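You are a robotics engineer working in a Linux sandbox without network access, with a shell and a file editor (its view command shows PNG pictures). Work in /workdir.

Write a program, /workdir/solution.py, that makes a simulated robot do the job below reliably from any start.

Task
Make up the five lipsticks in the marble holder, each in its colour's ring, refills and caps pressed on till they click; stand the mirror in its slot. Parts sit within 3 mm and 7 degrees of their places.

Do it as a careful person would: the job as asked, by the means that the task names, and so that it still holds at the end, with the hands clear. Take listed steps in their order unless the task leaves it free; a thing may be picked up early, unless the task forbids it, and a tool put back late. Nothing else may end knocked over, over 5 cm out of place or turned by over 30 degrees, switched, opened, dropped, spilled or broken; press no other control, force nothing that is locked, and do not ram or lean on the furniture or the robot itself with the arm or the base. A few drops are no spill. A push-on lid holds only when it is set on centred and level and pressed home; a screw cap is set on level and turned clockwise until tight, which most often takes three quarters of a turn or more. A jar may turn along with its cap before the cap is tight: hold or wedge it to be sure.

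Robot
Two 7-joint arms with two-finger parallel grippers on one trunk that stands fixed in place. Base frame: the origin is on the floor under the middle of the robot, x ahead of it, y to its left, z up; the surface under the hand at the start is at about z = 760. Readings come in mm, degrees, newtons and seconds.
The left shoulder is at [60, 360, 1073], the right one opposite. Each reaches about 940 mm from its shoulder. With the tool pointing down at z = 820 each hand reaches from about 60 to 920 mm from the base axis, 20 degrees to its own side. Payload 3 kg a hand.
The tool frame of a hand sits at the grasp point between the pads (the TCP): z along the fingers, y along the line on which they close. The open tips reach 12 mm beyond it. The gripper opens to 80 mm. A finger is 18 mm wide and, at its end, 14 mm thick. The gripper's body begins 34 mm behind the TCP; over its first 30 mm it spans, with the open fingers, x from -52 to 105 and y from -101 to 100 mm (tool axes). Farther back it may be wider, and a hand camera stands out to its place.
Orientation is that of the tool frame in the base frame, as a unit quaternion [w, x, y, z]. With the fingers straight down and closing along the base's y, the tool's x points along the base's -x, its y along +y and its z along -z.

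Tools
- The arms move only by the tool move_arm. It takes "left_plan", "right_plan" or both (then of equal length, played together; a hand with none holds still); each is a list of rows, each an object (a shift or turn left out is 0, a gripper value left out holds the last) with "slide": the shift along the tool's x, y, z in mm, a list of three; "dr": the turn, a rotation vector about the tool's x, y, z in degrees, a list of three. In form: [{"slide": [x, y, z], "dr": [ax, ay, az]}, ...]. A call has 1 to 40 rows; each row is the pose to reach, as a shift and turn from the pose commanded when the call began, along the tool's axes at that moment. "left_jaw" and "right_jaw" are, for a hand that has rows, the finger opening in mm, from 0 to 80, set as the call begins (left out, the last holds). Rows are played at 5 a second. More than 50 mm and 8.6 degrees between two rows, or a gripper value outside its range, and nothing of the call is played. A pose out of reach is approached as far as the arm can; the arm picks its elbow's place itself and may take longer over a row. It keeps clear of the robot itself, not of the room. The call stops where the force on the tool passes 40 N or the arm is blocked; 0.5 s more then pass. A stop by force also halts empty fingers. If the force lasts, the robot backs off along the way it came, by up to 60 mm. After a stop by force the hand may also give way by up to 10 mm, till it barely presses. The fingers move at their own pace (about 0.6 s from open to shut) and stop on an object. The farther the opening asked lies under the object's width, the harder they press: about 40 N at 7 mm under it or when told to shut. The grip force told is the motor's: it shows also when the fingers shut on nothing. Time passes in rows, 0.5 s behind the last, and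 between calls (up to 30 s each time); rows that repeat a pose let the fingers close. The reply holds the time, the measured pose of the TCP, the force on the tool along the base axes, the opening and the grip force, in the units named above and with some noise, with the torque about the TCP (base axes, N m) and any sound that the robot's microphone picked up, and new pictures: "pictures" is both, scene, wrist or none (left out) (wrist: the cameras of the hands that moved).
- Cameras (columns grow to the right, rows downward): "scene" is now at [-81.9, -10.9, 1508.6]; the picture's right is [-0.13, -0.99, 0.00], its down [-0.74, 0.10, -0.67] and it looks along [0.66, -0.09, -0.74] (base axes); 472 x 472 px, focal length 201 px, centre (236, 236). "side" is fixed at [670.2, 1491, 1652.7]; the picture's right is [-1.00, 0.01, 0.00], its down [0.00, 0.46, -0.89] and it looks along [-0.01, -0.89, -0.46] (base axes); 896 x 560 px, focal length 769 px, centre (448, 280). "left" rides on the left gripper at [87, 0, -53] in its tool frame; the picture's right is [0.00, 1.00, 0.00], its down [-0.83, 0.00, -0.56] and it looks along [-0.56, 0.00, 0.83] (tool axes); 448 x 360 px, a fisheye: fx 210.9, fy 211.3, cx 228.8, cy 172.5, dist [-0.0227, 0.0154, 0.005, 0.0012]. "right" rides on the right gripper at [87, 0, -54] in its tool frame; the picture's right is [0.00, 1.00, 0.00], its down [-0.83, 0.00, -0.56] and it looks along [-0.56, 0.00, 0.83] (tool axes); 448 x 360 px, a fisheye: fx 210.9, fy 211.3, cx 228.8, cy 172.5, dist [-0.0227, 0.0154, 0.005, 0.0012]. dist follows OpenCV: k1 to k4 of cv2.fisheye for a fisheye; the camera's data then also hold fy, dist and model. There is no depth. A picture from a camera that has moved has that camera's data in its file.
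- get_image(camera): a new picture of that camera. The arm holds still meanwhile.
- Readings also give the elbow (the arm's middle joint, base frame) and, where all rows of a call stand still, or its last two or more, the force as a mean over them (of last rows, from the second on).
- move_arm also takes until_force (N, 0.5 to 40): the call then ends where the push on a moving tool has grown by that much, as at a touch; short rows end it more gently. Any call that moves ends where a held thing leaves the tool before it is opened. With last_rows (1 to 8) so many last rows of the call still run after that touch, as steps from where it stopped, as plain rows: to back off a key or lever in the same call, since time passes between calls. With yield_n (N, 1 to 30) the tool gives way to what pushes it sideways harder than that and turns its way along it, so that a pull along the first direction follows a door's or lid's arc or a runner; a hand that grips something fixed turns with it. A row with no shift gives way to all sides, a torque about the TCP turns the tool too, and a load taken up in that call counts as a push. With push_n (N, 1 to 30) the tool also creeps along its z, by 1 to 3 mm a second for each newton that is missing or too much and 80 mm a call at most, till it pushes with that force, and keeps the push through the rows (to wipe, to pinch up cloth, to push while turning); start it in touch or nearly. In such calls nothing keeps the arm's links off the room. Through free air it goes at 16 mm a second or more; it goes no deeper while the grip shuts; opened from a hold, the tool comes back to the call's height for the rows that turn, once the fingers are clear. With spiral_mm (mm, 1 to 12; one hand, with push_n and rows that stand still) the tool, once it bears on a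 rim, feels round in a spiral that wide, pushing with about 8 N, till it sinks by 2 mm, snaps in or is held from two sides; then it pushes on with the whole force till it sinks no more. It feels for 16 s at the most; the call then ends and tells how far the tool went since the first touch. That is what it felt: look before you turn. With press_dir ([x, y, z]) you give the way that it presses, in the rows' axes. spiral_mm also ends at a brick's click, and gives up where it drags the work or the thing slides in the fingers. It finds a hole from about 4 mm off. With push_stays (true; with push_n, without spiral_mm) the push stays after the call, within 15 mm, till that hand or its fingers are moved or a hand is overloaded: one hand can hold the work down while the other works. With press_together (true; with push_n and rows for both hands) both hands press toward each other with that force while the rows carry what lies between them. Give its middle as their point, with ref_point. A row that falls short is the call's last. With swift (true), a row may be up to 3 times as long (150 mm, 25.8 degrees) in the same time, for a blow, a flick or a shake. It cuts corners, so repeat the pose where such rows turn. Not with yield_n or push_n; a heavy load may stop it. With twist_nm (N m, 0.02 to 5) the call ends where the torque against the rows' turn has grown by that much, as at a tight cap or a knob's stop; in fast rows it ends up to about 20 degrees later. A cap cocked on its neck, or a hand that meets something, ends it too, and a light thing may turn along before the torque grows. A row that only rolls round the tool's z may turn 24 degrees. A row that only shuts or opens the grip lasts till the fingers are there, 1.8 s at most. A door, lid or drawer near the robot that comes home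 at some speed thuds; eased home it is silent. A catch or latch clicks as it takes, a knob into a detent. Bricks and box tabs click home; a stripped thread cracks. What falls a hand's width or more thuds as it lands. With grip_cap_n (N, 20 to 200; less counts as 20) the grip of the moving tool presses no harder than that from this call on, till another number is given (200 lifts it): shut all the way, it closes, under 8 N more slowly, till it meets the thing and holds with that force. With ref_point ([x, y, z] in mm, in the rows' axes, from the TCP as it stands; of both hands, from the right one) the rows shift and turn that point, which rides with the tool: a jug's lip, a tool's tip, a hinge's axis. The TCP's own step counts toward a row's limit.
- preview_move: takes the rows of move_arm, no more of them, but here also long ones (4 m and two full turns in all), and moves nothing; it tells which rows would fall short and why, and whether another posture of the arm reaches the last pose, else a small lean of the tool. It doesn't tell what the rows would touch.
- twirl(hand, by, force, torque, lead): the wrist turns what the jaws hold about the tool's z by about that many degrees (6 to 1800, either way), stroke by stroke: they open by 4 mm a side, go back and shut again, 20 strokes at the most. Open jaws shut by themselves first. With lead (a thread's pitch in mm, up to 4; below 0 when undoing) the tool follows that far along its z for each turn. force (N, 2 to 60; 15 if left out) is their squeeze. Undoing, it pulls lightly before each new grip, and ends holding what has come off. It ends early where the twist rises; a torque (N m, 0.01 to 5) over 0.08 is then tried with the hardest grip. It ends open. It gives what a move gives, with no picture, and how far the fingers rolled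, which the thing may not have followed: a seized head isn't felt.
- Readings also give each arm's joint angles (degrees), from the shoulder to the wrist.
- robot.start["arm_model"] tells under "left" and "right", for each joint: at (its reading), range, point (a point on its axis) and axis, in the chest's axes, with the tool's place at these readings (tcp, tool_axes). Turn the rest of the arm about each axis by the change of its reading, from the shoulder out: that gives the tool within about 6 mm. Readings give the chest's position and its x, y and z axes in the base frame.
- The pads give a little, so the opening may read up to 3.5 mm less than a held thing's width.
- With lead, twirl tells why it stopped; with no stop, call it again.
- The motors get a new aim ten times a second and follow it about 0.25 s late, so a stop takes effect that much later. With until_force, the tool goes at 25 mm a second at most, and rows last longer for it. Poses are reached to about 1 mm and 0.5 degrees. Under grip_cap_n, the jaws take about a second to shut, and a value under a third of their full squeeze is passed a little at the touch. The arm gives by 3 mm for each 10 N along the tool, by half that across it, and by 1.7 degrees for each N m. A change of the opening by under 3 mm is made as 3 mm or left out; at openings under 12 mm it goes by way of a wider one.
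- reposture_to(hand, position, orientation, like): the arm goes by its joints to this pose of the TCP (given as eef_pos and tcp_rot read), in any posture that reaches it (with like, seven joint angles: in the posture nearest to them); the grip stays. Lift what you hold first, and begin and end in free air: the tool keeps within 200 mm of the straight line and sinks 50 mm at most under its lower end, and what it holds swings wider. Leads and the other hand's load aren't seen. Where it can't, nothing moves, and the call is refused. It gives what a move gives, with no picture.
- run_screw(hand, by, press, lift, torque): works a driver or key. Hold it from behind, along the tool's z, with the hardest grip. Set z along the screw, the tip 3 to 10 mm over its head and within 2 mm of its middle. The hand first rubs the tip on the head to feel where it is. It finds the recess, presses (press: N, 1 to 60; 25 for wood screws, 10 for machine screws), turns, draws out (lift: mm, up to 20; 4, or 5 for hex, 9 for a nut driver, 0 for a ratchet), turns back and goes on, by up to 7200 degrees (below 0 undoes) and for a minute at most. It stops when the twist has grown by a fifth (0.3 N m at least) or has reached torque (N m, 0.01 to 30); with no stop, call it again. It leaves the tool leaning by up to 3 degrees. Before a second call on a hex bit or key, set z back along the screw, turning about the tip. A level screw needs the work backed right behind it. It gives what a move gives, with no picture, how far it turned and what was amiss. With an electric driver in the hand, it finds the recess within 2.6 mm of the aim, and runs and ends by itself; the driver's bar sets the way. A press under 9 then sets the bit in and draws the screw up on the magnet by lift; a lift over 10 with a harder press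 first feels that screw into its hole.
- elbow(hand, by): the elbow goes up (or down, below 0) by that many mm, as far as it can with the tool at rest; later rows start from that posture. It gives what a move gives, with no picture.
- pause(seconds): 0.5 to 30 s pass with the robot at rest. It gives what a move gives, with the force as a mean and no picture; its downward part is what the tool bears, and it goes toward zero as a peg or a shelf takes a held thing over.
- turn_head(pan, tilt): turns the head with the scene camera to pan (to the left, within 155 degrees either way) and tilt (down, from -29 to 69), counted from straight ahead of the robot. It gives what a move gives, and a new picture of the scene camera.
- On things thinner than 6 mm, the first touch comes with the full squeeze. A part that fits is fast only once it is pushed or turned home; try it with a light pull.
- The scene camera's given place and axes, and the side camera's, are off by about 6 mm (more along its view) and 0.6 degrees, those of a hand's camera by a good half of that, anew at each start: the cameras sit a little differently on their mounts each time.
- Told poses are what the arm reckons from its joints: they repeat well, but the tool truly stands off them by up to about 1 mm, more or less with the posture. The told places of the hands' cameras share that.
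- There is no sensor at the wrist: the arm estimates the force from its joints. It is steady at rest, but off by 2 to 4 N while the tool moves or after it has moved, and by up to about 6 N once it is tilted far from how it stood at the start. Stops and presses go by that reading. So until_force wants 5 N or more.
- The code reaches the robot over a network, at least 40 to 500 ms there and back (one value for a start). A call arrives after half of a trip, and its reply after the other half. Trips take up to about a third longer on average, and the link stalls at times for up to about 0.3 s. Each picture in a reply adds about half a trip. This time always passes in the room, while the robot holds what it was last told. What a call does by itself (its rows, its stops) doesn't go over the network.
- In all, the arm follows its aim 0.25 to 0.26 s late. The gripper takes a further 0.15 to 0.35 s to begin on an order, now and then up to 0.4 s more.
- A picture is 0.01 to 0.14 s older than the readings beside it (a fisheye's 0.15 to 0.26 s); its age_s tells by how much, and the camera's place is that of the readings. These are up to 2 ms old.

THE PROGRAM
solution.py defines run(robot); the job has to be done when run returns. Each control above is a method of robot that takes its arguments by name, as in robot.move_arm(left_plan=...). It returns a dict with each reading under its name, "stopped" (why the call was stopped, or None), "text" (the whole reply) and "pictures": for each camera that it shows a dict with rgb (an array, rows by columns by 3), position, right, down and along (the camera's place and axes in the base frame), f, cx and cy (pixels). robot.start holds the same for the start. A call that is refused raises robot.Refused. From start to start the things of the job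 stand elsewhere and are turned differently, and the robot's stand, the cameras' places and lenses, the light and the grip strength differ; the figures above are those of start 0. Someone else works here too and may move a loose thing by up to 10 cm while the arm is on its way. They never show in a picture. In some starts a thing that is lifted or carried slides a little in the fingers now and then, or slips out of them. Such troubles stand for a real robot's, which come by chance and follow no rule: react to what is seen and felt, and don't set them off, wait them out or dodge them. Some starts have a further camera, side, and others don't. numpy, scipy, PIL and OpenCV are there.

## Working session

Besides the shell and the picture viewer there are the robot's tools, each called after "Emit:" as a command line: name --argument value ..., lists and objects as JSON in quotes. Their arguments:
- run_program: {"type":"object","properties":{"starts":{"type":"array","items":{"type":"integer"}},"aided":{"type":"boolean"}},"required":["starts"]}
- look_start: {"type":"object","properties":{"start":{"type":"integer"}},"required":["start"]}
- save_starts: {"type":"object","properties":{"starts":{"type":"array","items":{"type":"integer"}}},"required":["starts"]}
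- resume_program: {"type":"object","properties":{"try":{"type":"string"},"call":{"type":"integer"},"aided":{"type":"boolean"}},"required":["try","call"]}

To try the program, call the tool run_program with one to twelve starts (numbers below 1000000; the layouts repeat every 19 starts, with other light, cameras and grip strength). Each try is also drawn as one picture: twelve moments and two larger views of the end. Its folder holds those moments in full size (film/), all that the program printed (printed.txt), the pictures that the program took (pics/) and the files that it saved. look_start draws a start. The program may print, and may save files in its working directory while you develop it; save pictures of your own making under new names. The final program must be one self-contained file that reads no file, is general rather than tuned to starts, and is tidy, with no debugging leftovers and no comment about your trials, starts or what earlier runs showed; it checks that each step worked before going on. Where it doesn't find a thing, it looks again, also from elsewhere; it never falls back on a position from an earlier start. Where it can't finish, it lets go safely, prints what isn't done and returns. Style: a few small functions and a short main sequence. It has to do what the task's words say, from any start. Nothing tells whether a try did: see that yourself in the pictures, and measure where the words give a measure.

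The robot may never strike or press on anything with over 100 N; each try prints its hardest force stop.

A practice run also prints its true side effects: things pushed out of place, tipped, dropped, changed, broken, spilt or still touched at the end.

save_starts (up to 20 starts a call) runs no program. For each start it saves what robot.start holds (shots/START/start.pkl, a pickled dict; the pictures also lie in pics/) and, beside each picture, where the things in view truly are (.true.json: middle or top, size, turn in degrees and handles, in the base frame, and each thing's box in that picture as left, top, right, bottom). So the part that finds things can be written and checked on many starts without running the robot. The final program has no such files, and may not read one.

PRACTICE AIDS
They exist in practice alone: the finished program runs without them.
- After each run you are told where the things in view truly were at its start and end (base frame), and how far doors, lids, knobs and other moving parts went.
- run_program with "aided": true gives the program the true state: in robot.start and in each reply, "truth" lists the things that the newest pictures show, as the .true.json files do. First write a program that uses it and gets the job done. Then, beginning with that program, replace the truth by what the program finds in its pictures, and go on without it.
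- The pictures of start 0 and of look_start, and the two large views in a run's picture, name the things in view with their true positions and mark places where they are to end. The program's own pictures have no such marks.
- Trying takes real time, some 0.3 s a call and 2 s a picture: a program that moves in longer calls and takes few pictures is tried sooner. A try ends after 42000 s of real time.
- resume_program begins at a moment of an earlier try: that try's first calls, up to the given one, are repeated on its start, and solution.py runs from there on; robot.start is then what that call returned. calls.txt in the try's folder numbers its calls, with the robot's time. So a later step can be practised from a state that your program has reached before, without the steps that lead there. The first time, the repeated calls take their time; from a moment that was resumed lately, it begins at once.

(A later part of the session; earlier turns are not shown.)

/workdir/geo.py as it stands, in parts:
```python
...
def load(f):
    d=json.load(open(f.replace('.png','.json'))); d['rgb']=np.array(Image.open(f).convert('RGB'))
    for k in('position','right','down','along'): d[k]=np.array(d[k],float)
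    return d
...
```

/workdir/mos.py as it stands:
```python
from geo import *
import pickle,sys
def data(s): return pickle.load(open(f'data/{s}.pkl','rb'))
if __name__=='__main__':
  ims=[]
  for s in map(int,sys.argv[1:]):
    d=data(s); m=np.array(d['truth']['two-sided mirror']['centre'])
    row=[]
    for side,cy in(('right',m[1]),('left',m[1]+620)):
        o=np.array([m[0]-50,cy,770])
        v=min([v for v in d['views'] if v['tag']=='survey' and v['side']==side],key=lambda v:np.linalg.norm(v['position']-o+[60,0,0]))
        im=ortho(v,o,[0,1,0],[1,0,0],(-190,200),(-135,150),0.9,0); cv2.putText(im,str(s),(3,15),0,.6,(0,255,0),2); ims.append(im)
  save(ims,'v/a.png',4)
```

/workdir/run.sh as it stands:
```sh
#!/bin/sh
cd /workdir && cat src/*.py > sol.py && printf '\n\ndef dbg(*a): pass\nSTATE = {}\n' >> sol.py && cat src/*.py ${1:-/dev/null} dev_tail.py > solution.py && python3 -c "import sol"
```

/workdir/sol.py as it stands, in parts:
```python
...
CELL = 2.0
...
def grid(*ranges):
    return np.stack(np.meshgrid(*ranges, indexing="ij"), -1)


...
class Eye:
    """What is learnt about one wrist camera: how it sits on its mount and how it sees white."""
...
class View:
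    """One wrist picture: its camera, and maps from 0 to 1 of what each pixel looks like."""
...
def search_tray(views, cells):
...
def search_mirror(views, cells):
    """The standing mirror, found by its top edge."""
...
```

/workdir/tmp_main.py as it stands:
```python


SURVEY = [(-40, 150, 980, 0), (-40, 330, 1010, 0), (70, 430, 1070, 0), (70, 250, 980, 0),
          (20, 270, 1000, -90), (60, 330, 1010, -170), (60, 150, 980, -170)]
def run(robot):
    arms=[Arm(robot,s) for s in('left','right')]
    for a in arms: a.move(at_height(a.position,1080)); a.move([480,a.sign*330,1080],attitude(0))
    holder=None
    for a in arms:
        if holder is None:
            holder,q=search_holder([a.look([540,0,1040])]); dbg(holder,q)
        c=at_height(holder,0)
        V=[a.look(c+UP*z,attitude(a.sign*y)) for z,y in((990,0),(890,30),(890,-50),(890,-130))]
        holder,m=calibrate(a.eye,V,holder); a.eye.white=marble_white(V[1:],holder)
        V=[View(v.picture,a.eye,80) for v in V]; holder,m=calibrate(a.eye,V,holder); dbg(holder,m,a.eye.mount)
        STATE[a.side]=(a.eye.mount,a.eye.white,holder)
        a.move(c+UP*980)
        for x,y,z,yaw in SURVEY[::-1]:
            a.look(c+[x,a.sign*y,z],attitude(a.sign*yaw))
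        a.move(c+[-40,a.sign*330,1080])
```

View /workdir/v/a.png

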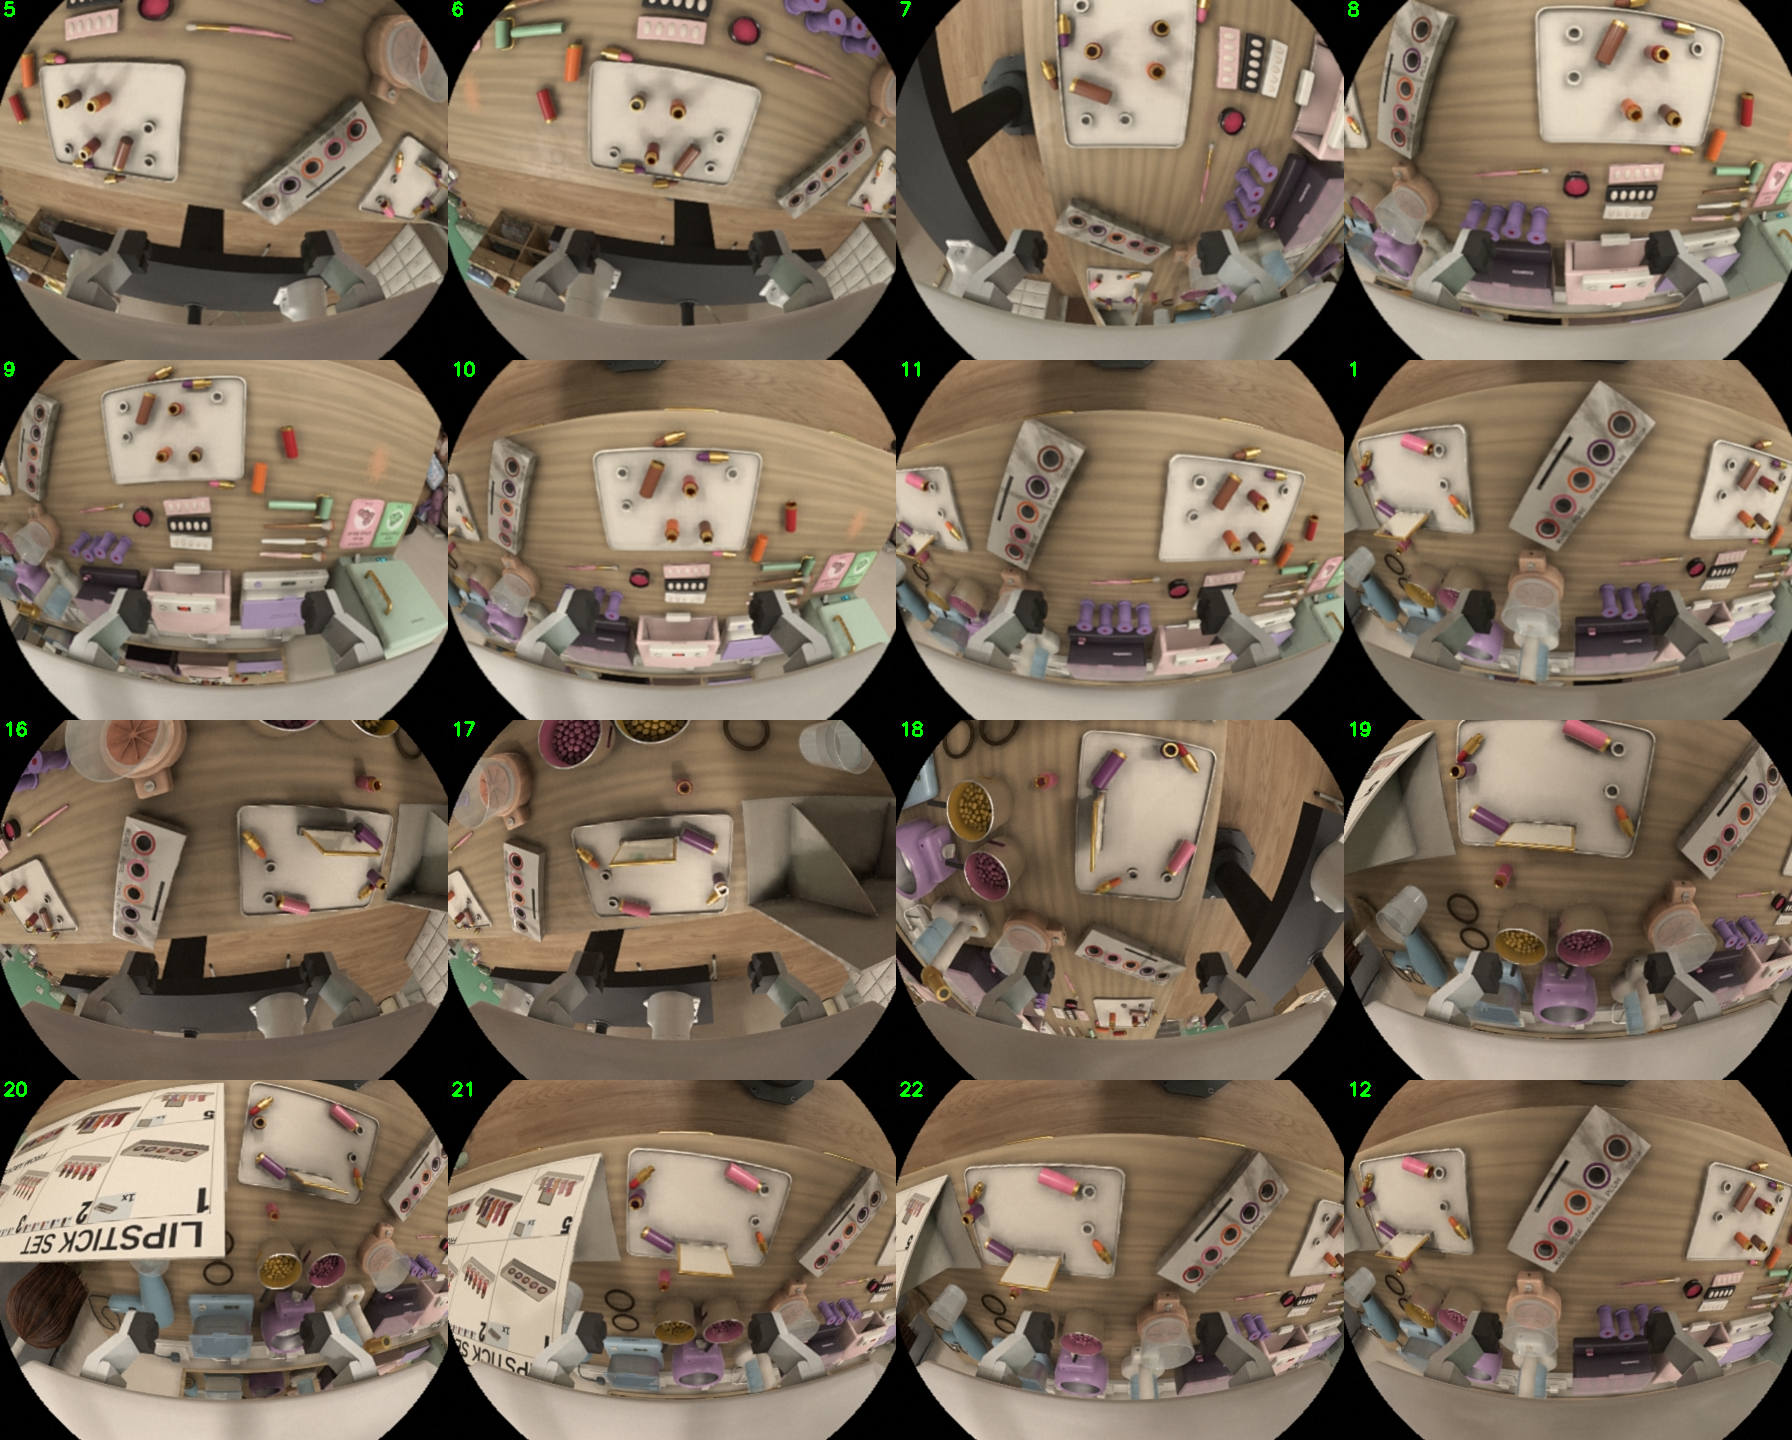

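Emit:
run_program --starts '[10,11,12,13,14,15,16,17,18]'

```text
start 10: the program ran to its end; ended at 75 s after 31 calls; force stops 0; side effects: none; picture: runs/014_start10/film.png
truly, at the start (base frame, mm): lipstick holder middle [515.0, -104.0, 773.0], turned -102.0 degrees; red lipstick case middle [518.0, 299.0, 785.0], turned 165.0 degrees; pink lipstick case middle [497.0, -293.0, 780.0], turned 1.0 degrees; orange lipstick case middle [634.0, 244.0, 778.0], turned -152.0 degrees; purple lipstick case middle [486.0, -482.0, 785.0], turned 145.0 degrees; brown lipstick case middle [438.0, 143.0, 785.0], turned -169.0 degrees; two-sided mirror middle [568.0, -430.0, 807.0], turned -90.0 degrees; red lipstick refill middle [533.0, -441.0, 773.0], turned 38.0 degrees; pink lipstick refill middle [583.0, 154.0, 773.0], turned -163.0 degrees; orange lipstick refill middle [407.0, -471.0, 768.0], turned 164.0 degrees; purple lipstick refill middle [500.0, 183.0, 773.0], turned 165.0 degrees; brown lipstick refill middle [524.0, 236.0, 773.0], turned 107.0 degrees; red lipstick cap middle [585.0, 97.0, 776.0], turned -86.0 degrees; pink lipstick cap middle [454.0, -322.0, 776.0], turned -180.0 degrees; orange lipstick cap middle [535.0, 136.0, 776.0], turned 150.0 degrees; purple lipstick cap middle [549.0, -352.0, 776.0], turned -127.0 degrees
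truly, at the end (base frame, mm): lipstick holder middle [515.0, -104.0, 773.0], turned -102.0 degrees; red lipstick case middle [518.0, 299.0, 785.0], turned 165.0 degrees; pink lipstick case middle [497.0, -293.0, 780.0], turned 1.0 degrees; orange lipstick case middle [634.0, 244.0, 778.0], turned -152.0 degrees; purple lipstick case middle [486.0, -482.0, 785.0], turned 145.0 degrees; brown lipstick case middle [438.0, 143.0, 785.0], turned -169.0 degrees; two-sided mirror middle [568.0, -430.0, 807.0], turned -90.0 degrees; red lipstick refill middle [533.0, -441.0, 773.0], turned 38.0 degrees; pink lipstick refill middle [583.0, 154.0, 773.0], turned -163.0 degrees; orange lipstick refill middle [407.0, -471.0, 768.0], turned 164.0 degrees; purple lipstick refill middle [500.0, 183.0, 773.0], turned 165.0 degrees; brown lipstick refill middle [524.0, 236.0, 773.0], turned 107.0 degrees; red lipstick cap middle [585.0, 97.0, 776.0], turned -86.0 degrees; pink lipstick cap middle [454.0, -322.0, 776.0], turned -180.0 degrees; orange lipstick cap middle [535.0, 136.0, 776.0], turned 150.0 degrees; purple lipstick cap middle [549.0, -352.0, 776.0], turned -127.0 degrees

start 11: the program ran to its end; ended at 73 s after 31 calls; force stops 0; side effects: none; picture: runs/014_start11/film.png
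truly, at the start (base frame, mm): lipstick holder middle [646.0, -35.0, 773.0], turned 89.0 degrees; red lipstick case middle [699.0, 342.0, 785.0], turned -36.0 degrees; pink lipstick case middle [640.0, -386.0, 785.0], turned -40.0 degrees; orange lipstick case middle [722.0, 246.0, 785.0], turned -93.0 degrees; purple lipstick case middle [606.0, -192.0, 780.0], turned 161.0 degrees; brown lipstick case middle [620.0, 408.0, 785.0], turned -96.0 degrees; two-sided mirror middle [718.0, -330.0, 807.0], turned -90.0 degrees; red lipstick refill middle [596.0, -336.0, 773.0], turned -20.0 degrees; pink lipstick refill middle [584.0, 361.0, 773.0], turned -3.0 degrees; orange lipstick refill middle [688.0, -274.0, 773.0], turned 17.0 degrees; purple lipstick refill middle [760.0, 162.0, 768.0], turned 121.0 degrees; brown lipstick refill middle [583.0, 263.0, 773.0], turned -18.0 degrees; red lipstick cap middle [607.0, 324.0, 776.0], turned -79.0 degrees; pink lipstick cap middle [633.0, -429.0, 776.0], turned 163.0 degrees; orange lipstick cap middle [713.0, 292.0, 776.0], turned -165.0 degrees; purple lipstick cap middle [774.0, -386.0, 771.0], turned -68.0 degrees
truly, at the end (base frame, mm): lipstick holder middle [646.0, -35.0, 773.0], turned 89.0 degrees; red lipstick case middle [699.0, 342.0, 785.0], turned -36.0 degrees; pink lipstick case middle [640.0, -386.0, 785.0], turned -40.0 degrees; orange lipstick case middle [722.0, 246.0, 785.0], turned -93.0 degrees; purple lipstick case middle [606.0, -192.0, 780.0], turned 161.0 degrees; brown lipstick case middle [620.0, 408.0, 785.0], turned -96.0 degrees; two-sided mirror middle [718.0, -330.0, 807.0], turned -90.0 degrees; red lipstick refill middle [596.0, -336.0, 773.0], turned -20.0 degrees; pink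 lipstick refill middle [584.0, 361.0, 773.0], turned -3.0 degrees; orange lipstick refill middle [688.0, -274.0, 773.0], turned 17.0 degrees; purple lipstick refill middle [760.0, 162.0, 768.0], turned 121.0 degrees; brown lipstick refill middle [583.0, 263.0, 773.0], turned -18.0 degrees; red lipstick cap middle [607.0, 324.0, 776.0], turned -79.0 degrees; pink lipstick cap middle [633.0, -429.0, 776.0], turned 163.0 degrees; orange lipstick cap middle [713.0, 292.0, 776.0], turned -165.0 degrees; purple lipstick cap middle [774.0, -386.0, 771.0], turned -68.0 degrees

start 12: the program ran to its end; ended at 71 s after 31 calls; force stops 0; side effects: none; picture: runs/014_start12/film.png
truly, at the start (base frame, mm): lipstick holder middle [518.0, -34.0, 773.0], turned -58.0 degrees; red lipstick case middle [563.0, 428.0, 780.0], turned 135.0 degrees; pink lipstick case middle [560.0, -262.0, 785.0], turned 94.0 degrees; orange lipstick case middle [550.0, 334.0, 785.0], turned 87.0 degrees; purple lipstick case middle [581.0, -326.0, 785.0], turned -143.0 degrees; brown lipstick case middle [594.0, 254.0, 785.0], turned -10.0 degrees; two-sided mirror middle [624.0, -316.0, 807.0], turned -85.0 degrees; red lipstick refill middle [589.0, -219.0, 773.0], turned -77.0 degrees; pink lipstick refill middle [670.0, 342.0, 768.0], turned -19.0 degrees; orange lipstick refill middle [500.0, -367.0, 773.0], turned -2.0 degrees; purple lipstick refill middle [458.0, 411.0, 768.0], turned -156.0 degrees; brown lipstick refill middle [606.0, 182.0, 773.0], turned 158.0 degrees; red lipstick cap middle [503.0, 335.0, 776.0], turned -136.0 degrees; pink lipstick cap middle [518.0, -305.0, 776.0], turned -5.0 degrees; orange lipstick cap middle [674.0, 184.0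, 771.0], turned 70.0 degrees; purple lipstick cap middle [652.0, -403.0, 776.0], turned -85.0 degrees
truly, at the end (base frame, mm): lipstick holder middle [518.0, -34.0, 773.0], turned -58.0 degrees; red lipstick case middle [563.0, 428.0, 780.0], turned 135.0 degrees; pink lipstick case middle [560.0, -262.0, 785.0], turned 94.0 degrees; orange lipstick case middle [550.0, 334.0, 785.0], turned 87.0 degrees; purple lipstick case middle [581.0, -326.0, 785.0], turned -143.0 degrees; brown lipstick case middle [594.0, 254.0, 785.0], turned -10.0 degrees; two-sided mirror middle [624.0, -316.0, 807.0], turned -85.0 degrees; red lipstick refill middle [589.0, -219.0, 773.0], turned -77.0 degrees; pink lipstick refill middle [670.0, 342.0, 768.0], turned -19.0 degrees; orange lipstick refill middle [500.0, -367.0, 773.0], turned -2.0 degrees; purple lipstick refill middle [458.0, 411.0, 768.0], turned -156.0 degrees; brown lipstick refill middle [606.0, 182.0, 773.0], turned 158.0 degrees; red lipstick cap middle [503.0, 335.0, 776.0], turned -136.0 degrees; pink lipstick cap middle [518.0, -305.0, 776.0], turned -5.0 degrees; orange lipstick cap middle [674.0, 184.0, 771.0], turned 70.0 degrees; purple lipstick cap middle [652.0, -403.0, 776.0], turned -85.0 degrees

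start 13: the program ran to its end; ended at 73 s after 31 calls; force stops 0; side effects: none; picture: runs/014_start13/film.png
truly, at the start (base frame, mm): lipstick holder middle [449.0, 65.0, 773.0], turned -11.0 degrees; red lipstick case middle [451.0, 313.0, 785.0], turned -46.0 degrees; pink lipstick case middle [388.0, -248.0, 785.0], turned 114.0 degrees; orange lipstick case middle [408.0, 249.0, 785.0], turned 150.0 degrees; purple lipstick case middle [442.0, -242.0, 785.0], turned 155.0 degrees; brown lipstick case middle [447.0, 360.0, 785.0], turned 78.0 degrees; two-sided mirror middle [504.0, -303.0, 807.0], turned -95.0 degrees; red lipstick refill middle [480.0, -412.0, 773.0], turned -115.0 degrees; pink lipstick refill middle [352.0, 316.0, 768.0], turned 168.0 degrees; orange lipstick refill middle [574.0, -323.0, 768.0], turned 32.0 degrees; purple lipstick refill middle [568.0, 416.0, 768.0], turned -67.0 degrees; brown lipstick refill middle [361.0, 236.0, 768.0], turned 97.0 degrees; red lipstick cap middle [518.0, 370.0, 792.0], turned -90.0 degrees; pink lipstick cap middle [437.0, -371.0, 776.0], turned -105.0 degrees; orange lipstick cap middle [472.0, 269.0, 776.0], turned -10.0 degrees; purple lipstick cap middle [502.0, -210.0, 776.0], turned -145.0 degrees
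truly, at the end (base frame, mm): lipstick holder middle [449.0, 65.0, 773.0], turned -11.0 degrees; red lipstick case middle [451.0, 313.0, 785.0], turned -46.0 degrees; pink lipstick case middle [388.0, -248.0, 785.0], turned 114.0 degrees; orange lipstick case middle [408.0, 249.0, 785.0], turned 150.0 degrees; purple lipstick case middle [442.0, -242.0, 785.0], turned 155.0 degrees; brown lipstick case middle [447.0, 360.0, 785.0], turned 78.0 degrees; two-sided mirror middle [504.0, -303.0, 807.0], turned -95.0 degrees; red lipstick refill middle [480.0, -412.0, 773.0], turned -115.0 degrees; pink lipstick refill middle [352.0, 316.0, 768.0], turned 168.0 degrees; orange lipstick refill middle [574.0, -323.0, 768.0], turned 32.0 degrees; purple lipstick refill middle [568.0, 416.0, 768.0], turned -67.0 degrees; brown lipstick refill middle [361.0, 236.0, 768.0], turned 97.0 degrees; red lipstick cap middle [518.0, 370.0, 792.0], turned -90.0 degrees; pink lipstick cap middle [437.0, -371.0, 776.0], turned -105.0 degrees; orange lipstick cap middle [472.0, 269.0, 776.0], turned -10.0 degrees; purple lipstick cap middle [502.0, -210.0, 776.0], turned -145.0 degrees

start 14: the program ran to its end; ended at 70 s after 31 calls; force stops 0; side effects: none; picture: runs/014_start14/film.png
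truly, at the start (base frame, mm): lipstick holder middle [481.0, 63.0, 773.0], turned 83.0 degrees; red lipstick case middle [412.0, 478.0, 780.0], turned -109.0 degrees; pink lipstick case middle [577.0, -380.0, 785.0], turned -72.0 degrees; orange lipstick case middle [483.0, 381.0, 785.0], turned 49.0 degrees; purple lipstick case middle [564.0, -141.0, 780.0], turned -173.0 degrees; brown lipstick case middle [570.0, 257.0, 785.0], turned 140.0 degrees; two-sided mirror middle [568.0, -280.0, 807.0], turned -90.0 degrees; red lipstick refill middle [536.0, -372.0, 773.0], turned -9.0 degrees; pink lipstick refill middle [550.0, 463.0, 788.0], turned -15.0 degrees; orange lipstick refill middle [450.0, -217.0, 773.0], turned 42.0 degrees; purple lipstick refill middle [571.0, 387.0, 773.0], turned 171.0 degrees; brown lipstick refill middle [543.0, 352.0, 773.0], turned 26.0 degrees; red lipstick cap middle [480.0, 324.0, 776.0], turned 45.0 degrees; pink lipstick cap middle [498.0, -241.0, 776.0], turned 60.0 degrees; orange lipstick cap middle [592.0, 302.0, 776.0], turned -82.0 degrees; purple lipstick cap middle [517.0, -319.0, 776.0], turned -10.0 degrees
truly, at the end (base frame, mm): lipstick holder middle [481.0, 63.0, 773.0], turned 83.0 degrees; red lipstick case middle [412.0, 478.0, 780.0], turned -109.0 degrees; pink lipstick case middle [577.0, -380.0, 785.0], turned -72.0 degrees; orange lipstick case middle [483.0, 381.0, 785.0], turned 49.0 degrees; purple lipstick case middle [564.0, -141.0, 780.0], turned -173.0 degrees; brown lipstick case middle [570.0, 257.0, 785.0], turned 140.0 degrees; two-sided mirror middle [568.0, -280.0, 807.0], turned -90.0 degrees; red lipstick refill middle [536.0, -372.0, 773.0], turned -9.0 degrees; pink lipstick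 refill middle [550.0, 463.0, 788.0], turned -15.0 degrees; orange lipstick refill middle [450.0, -217.0, 773.0], turned 42.0 degrees; purple lipstick refill middle [571.0, 387.0, 773.0], turned 171.0 degrees; brown lipstick refill middle [543.0, 352.0, 773.0], turned 26.0 degrees; red lipstick cap middle [480.0, 324.0, 776.0], turned 45.0 degrees; pink lipstick cap middle [498.0, -241.0, 776.0], turned 60.0 degrees; orange lipstick cap middle [592.0, 302.0, 776.0], turned -82.0 degrees; purple lipstick cap middle [517.0, -319.0, 776.0], turned -10.0 degrees

start 15: the program ran to its end; ended at 80 s after 31 calls; force stops 0; side effects: none; picture: runs/014_start15/film.png
truly, at the start (base frame, mm): lipstick holder middle [431.0, -7.0, 773.0], turned 82.0 degrees; red lipstick case middle [345.0, 125.0, 771.0], turned 178.0 degrees; pink lipstick case middle [402.0, -334.0, 785.0], turned 0.0 degrees; orange lipstick case middle [432.0, 291.0, 785.0], turned 91.0 degrees; purple lipstick case middle [487.0, -196.0, 785.0], turned -101.0 degrees; brown lipstick case middle [371.0, 384.0, 785.0], turned -178.0 degrees; two-sided mirror middle [464.0, -297.0, 807.0], turned -94.0 degrees; red lipstick refill middle [441.0, -371.0, 773.0], turned 22.0 degrees; pink lipstick refill middle [319.0, 433.0, 768.0], turned 94.0 degrees; orange lipstick refill middle [429.0, -247.0, 773.0], turned 161.0 degrees; purple lipstick refill middle [391.0, 362.0, 773.0], turned 0.0 degrees; brown lipstick refill middle [367.0, 247.0, 773.0], turned 39.0 degrees; red lipstick cap middle [445.0, 342.0, 776.0], turned 146.0 degrees; pink lipstick cap middle [356.0, -339.0, 776.0], turned -65.0 degrees; orange lipstick cap middle [511.0, 204.0, 771.0], turned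 -11.0 degrees; purple lipstick cap middle [469.0, -384.0, 776.0], turned 66.0 degrees
truly, at the end (base frame, mm): lipstick holder middle [431.0, -7.0, 773.0], turned 82.0 degrees; red lipstick case middle [345.0, 125.0, 771.0], turned 178.0 degrees; pink lipstick case middle [402.0, -334.0, 785.0], turned 0.0 degrees; orange lipstick case middle [432.0, 291.0, 785.0], turned 91.0 degrees; purple lipstick case middle [487.0, -196.0, 785.0], turned -101.0 degrees; brown lipstick case middle [371.0, 384.0, 785.0], turned -178.0 degrees; two-sided mirror middle [464.0, -297.0, 807.0], turned -94.0 degrees; red lipstick refill middle [441.0, -371.0, 773.0], turned 22.0 degrees; pink lipstick refill middle [319.0, 433.0, 768.0], turned 94.0 degrees; orange lipstick refill middle [429.0, -247.0, 773.0], turned 161.0 degrees; purple lipstick refill middle [391.0, 362.0, 773.0], turned 0.0 degrees; brown lipstick refill middle [367.0, 247.0, 773.0], turned 39.0 degrees; red lipstick cap middle [445.0, 342.0, 776.0], turned 146.0 degrees; pink lipstick cap middle [356.0, -339.0, 776.0], turned -65.0 degrees; orange lipstick cap middle [511.0, 204.0, 771.0], turned -11.0 degrees; purple lipstick cap middle [469.0, -384.0, 776.0], turned 66.0 degrees

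start 16: the program ran to its end; ended at 72 s after 31 calls; force stops 0; side effects: none; picture: runs/014_start16/film.png
truly, at the start (base frame, mm): lipstick holder middle [569.0, -15.0, 773.0], turned -79.0 degrees; red lipstick case middle [463.0, 349.0, 780.0], turned 17.0 degrees; pink lipstick case middle [589.0, -297.0, 785.0], turned 104.0 degrees; orange lipstick case middle [454.0, 429.0, 771.0], turned -90.0 degrees; purple lipstick case middle [436.0, -372.0, 771.0], turned -87.0 degrees; brown lipstick case middle [610.0, 166.0, 780.0], turned -75.0 degrees; two-sided mirror middle [618.0, -330.0, 807.0], turned -90.0 degrees; red lipstick refill middle [642.0, -446.0, 788.0], turned 137.0 degrees; pink lipstick refill middle [605.0, 329.0, 773.0], turned 116.0 degrees; orange lipstick refill middle [461.0, -225.0, 768.0], turned -179.0 degrees; purple lipstick refill middle [619.0, 417.0, 773.0], turned -37.0 degrees; brown lipstick refill middle [527.0, 377.0, 773.0], turned -170.0 degrees; red lipstick cap middle [657.0, 414.0, 776.0], turned -95.0 degrees; pink lipstick cap middle [545.0, -418.0, 776.0], turned 48.0 degrees; orange lipstick cap middle [639.0, 271.0, 776.0], turned -168.0 degrees; purple lipstick cap middle [580.0, -228.0, 776.0], turned 166.0 degrees
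truly, at the end (base frame, mm): lipstick holder middle [569.0, -15.0, 773.0], turned -79.0 degrees; red lipstick case middle [463.0, 349.0, 780.0], turned 17.0 degrees; pink lipstick case middle [589.0, -297.0, 785.0], turned 104.0 degrees; orange lipstick case middle [454.0, 429.0, 771.0], turned -90.0 degrees; purple lipstick case middle [436.0, -372.0, 771.0], turned -87.0 degrees; brown lipstick case middle [610.0, 166.0, 780.0], turned -75.0 degrees; two-sided mirror middle [618.0, -330.0, 807.0], turned -90.0 degrees; red lipstick refill middle [642.0, -446.0, 788.0], turned 137.0 degrees; pink lipstick refill middle [605.0, 329.0, 773.0], turned 116.0 degrees; orange lipstick refill middle [461.0, -225.0, 768.0], turned -179.0 degrees; purple lipstick refill middle [619.0, 417.0, 773.0], turned -37.0 degrees; brown lipstick refill middle [527.0, 377.0, 773.0], turned -170.0 degrees; red lipstick cap middle [657.0, 414.0, 776.0], turned -95.0 degrees; pink lipstick cap middle [545.0, -418.0, 776.0], turned 48.0 degrees; orange lipstick cap middle [639.0, 271.0, 776.0], turned -168.0 degrees; purple lipstick cap middle [580.0, -228.0, 776.0], turned 166.0 degrees

start 17: the program ran to its end; ended at 72 s after 31 calls; force stops 0; side effects: none; picture: runs/014_start17/film.png
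truly, at the start (base frame, mm): lipstick holder middle [463.0, -116.0, 773.0], turned 59.0 degrees; red lipstick case middle [511.0, 327.0, 780.0], turned 2.0 degrees; pink lipstick case middle [453.0, -522.0, 785.0], turned 125.0 degrees; orange lipstick case middle [499.0, 218.0, 785.0], turned 62.0 degrees; purple lipstick case middle [541.0, -490.0, 785.0], turned 90.0 degrees; brown lipstick case middle [557.0, 203.0, 780.0], turned -10.0 degrees; two-sided mirror middle [528.0, -418.0, 807.0], turned -85.0 degrees; red lipstick refill middle [527.0, -329.0, 773.0], turned 105.0 degrees; pink lipstick refill middle [566.0, 311.0, 768.0], turned 173.0 degrees; orange lipstick refill middle [528.0, -522.0, 773.0], turned 139.0 degrees; purple lipstick refill middle [374.0, 323.0, 768.0], turned -163.0 degrees; brown lipstick refill middle [480.0, 157.0, 773.0], turned 30.0 degrees; red lipstick cap middle [482.0, 102.0, 776.0], turned 83.0 degrees; pink lipstick cap middle [473.0, -379.0, 776.0], turned -122.0 degrees; orange lipstick cap middle [519.0, 83.0, 776.0], turned 88.0 degrees; purple lipstick cap middle [359.0, -375.0, 771.0], turned -103.0 degrees
truly, at the end (base frame, mm): lipstick holder middle [463.0, -116.0, 773.0], turned 59.0 degrees; red lipstick case middle [511.0, 327.0, 780.0], turned 2.0 degrees; pink lipstick case middle [453.0, -522.0, 785.0], turned 125.0 degrees; orange lipstick case middle [499.0, 218.0, 785.0], turned 62.0 degrees; purple lipstick case middle [541.0, -490.0, 785.0], turned 90.0 degrees; brown lipstick case middle [557.0, 203.0, 780.0], turned -10.0 degrees; two-sided mirror middle [528.0, -418.0, 807.0], turned -85.0 degrees; red lipstick refill middle [527.0, -329.0, 773.0], turned 105.0 degrees; pink lipstick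 refill middle [566.0, 311.0, 768.0], turned 173.0 degrees; orange lipstick refill middle [528.0, -522.0, 773.0], turned 139.0 degrees; purple lipstick refill middle [374.0, 323.0, 768.0], turned -163.0 degrees; brown lipstick refill middle [480.0, 157.0, 773.0], turned 30.0 degrees; red lipstick cap middle [482.0, 102.0, 776.0], turned 83.0 degrees; pink lipstick cap middle [473.0, -379.0, 776.0], turned -122.0 degrees; orange lipstick cap middle [519.0, 83.0, 776.0], turned 88.0 degrees; purple lipstick cap middle [359.0, -375.0, 771.0], turned -103.0 degrees

start 18: the program ran to its end; ended at 78 s after 31 calls; force stops 0; side effects: none; picture: runs/014_start18/film.png
truly, at the start (base frame, mm): lipstick holder middle [477.0, -112.0, 773.0], turned 101.0 degrees; red lipstick case middle [394.0, 256.0, 785.0], turned 139.0 degrees; pink lipstick case middle [390.0, -327.0, 785.0], turned -39.0 degrees; orange lipstick case middle [411.0, 198.0, 785.0], turned 50.0 degrees; purple lipstick case middle [358.0, -493.0, 780.0], turned 6.0 degrees; brown lipstick case middle [356.0, 52.0, 780.0], turned -32.0 degrees; two-sided mirror middle [518.0, -430.0, 807.0], turned -90.0 degrees; red lipstick refill middle [566.0, -368.0, 768.0], turned 180.0 degrees; pink lipstick refill middle [532.0, 299.0, 773.0], turned -123.0 degrees; orange lipstick refill middle [471.0, -392.0, 773.0], turned -53.0 degrees; purple lipstick refill middle [526.0, 132.0, 773.0], turned -166.0 degrees; brown lipstick refill middle [342.0, 261.0, 768.0], turned -127.0 degrees; red lipstick cap middle [462.0, 43.0, 771.0], turned -166.0 degrees; pink lipstick cap middle [526.0, -353.0, 776.0], turned 120.0 degrees; orange lipstick cap middle [482.0, 321.0, 776.0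], turned -8.0 degrees; purple lipstick cap middle [445.0, -473.0, 776.0], turned -25.0 degrees
truly, at the end (base frame, mm): lipstick holder middle [477.0, -112.0, 773.0], turned 101.0 degrees; red lipstick case middle [394.0, 256.0, 785.0], turned 139.0 degrees; pink lipstick case middle [390.0, -327.0, 785.0], turned -39.0 degrees; orange lipstick case middle [411.0, 198.0, 785.0], turned 50.0 degrees; purple lipstick case middle [358.0, -493.0, 780.0], turned 6.0 degrees; brown lipstick case middle [356.0, 52.0, 780.0], turned -32.0 degrees; two-sided mirror middle [518.0, -430.0, 807.0], turned -90.0 degrees; red lipstick refill middle [566.0, -368.0, 768.0], turned 180.0 degrees; pink lipstick refill middle [532.0, 299.0, 773.0], turned -123.0 degrees; orange lipstick refill middle [471.0, -392.0, 773.0], turned -53.0 degrees; purple lipstick refill middle [526.0, 132.0, 773.0], turned -166.0 degrees; brown lipstick refill middle [342.0, 261.0, 768.0], turned -127.0 degrees; red lipstick cap middle [462.0, 43.0, 771.0], turned -166.0 degrees; pink lipstick cap middle [526.0, -353.0, 776.0], turned 120.0 degrees; orange lipstick cap middle [482.0, 321.0, 776.0], turned -8.0 degrees; purple lipstick cap middle [445.0, -473.0, 776.0], turned -25.0 degrees
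```

```bash
cd /workdir && export OMP_NUM_THREADS=1 OPENBLAS_NUM_THREADS=1 && cat > harness.py <<'E'
from sol import *
from mos import data
import time,pickle,sys,geo
np.set_printoptions(suppress=True,linewidth=200)
def dump(name): return pickle.load(open(f'runs/{name}/dump.pkl','rb'))
def views_of(s,side):
    d=dump(f'{13 if s<10 else 14:03d}_start{s}'); eye=Eye(); eye.mount,eye.white,H=d['state'][side]
    P=[p for p in d['pics'] if p['side']==side][-11:]
    return [View(p,eye,p['opening']) for p in P[:1]+P[4:]],H,data(s)['truth']
def cam(v): return dict(v.picture,position=v.origin,right=v.axes[0],down=v.axes[1],along=v.axes[2])
def starts(): return list(map(int,sys.argv[1:])) or range(19)
E
cat > t_tray.py <<'E'
from harness import *
out={}
for s in starts():
    t=time.time(); row=[]
    for side,k in(('left',1),('right',-1)):
        V,H,T=views_of(s,side)
        cells=grid(np.arange(250,900,CELL),H[1]+np.sort(k*np.arange(0,620,CELL)),[0])[:,:,0]
        out[s,side],q=search_tray(V,cells); row+=[(out[s,side]-H*[1,1,0]).round(1),round(q,2)]
        if k<0:
            out[s,'mirror'],q=search_mirror(V,cells); row+=[(out[s,'mirror'][:2]-T['two-sided mirror']['centre'][:2]).round(1),round(q,2)]
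    print(s,*row,'%.1fs'%(time.time()-t))
pickle.dump(out,open('data/tray.pkl','wb'))
E
./run.sh tmp_main.py && python3 t_tray.py
```

```text
0 [ 19.9 327.8  -0. ] 0.66 [  -3.3 -281.    -6.6] 0.62 [ 0.  -1.1] 0.35 2.4s
1 [-18.4 315.9  -0.1] 0.67 [ -39.2 -297.1    0.1] 0.63 [ 1.1 -0.2] 0.43 2.3s
2 [ 19.3 272.3  -2.7] 0.83 [   6.  -375.5    0.1] 0.61 [ 1.3 -0.1] 0.37 2.3s
3 [ 31.9 325.7  -0.7] 0.71 [  30.6 -294.7   -0. ] 0.63 [-0.6 -1.2] 0.35 2.4s
4 [ 25.1 304.8  -0.3] 0.81 [  24.9 -313.9    0.2] 0.68 [1.1 0.2] 0.42 2.4s
5 [ -5.4 226.3  -0.4] 0.8 [   2.8 -365.9    0.1] 0.69 [ 1.2 -0.5] 0.41 2.3s
6 [-26.3 275.4   0.7] 0.65 [   0.1 -309.7    7.4] 0.67 [ 1.8 -0.3] 0.41 2.5s
7 [  9.4 298.   -4.4] 0.68 [  10.9 -321.     0. ] 0.69 [-0.4  0.8] 0.4 2.5s
8 [-48.7 274.4  -0.3] 0.56 [ -12.8 -332.9   -1.4] 0.67 [-0.7 -0.9] 0.39 2.5s
9 [ 25.4 299.2   0. ] 0.7 [  30.2 -291.9    1.3] 0.68 [-0.1  0.6] 0.42 2.4s
10 [ -1.6 292.5  -0.4] 0.59 [  -2.3 -325.9    0.3] 0.62 [-0.7 -0.3] 0.37 2.4s
11 [  8.6 337.5  -1. ] 0.66 [  17.1 -295.2    0.1] 0.64 [-0.1 -0.4] 0.45 2.3s
12 [ 45.1 323.4  -0.5] 0.76 [  51.3 -287.9    5.5] 0.61 [ 0.4 -0.7] 0.43 2.4s
13 [ 13.3 225.5   0.1] 0.83 [  -0.4 -362.3   -4.7] 0.62 [ 2.2 -0.2] 0.38 2.3s
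14 [ 43.4 284.4  -1.4] 0.75 [  31.6 -341.7   -0.2] 0.64 [-1.3 -0.3] 0.36 2.3s
15 [-35.  294.1  -1. ] 0.72 [ -22.4 -285.1   -4.2] 0.66 [1.  0.4] 0.43 2.3s
16 [ 13.9 339.1  -0.5] 0.73 [  -6.6 -314.6   -0.2] 0.64 [-0.3 -0.1] 0.42 2.4s
17 [-12.  296.1  -3.6] 0.73 [   9.  -307.2    4.8] 0.64 [ 1.2 -1.1] 0.41 2.4s
18 [ -7.4 324.9  -0. ] 0.63 [ -14.7 -317.2   -0.1] 0.69 [ 0.4 -0.7] 0.32 2.5s
```

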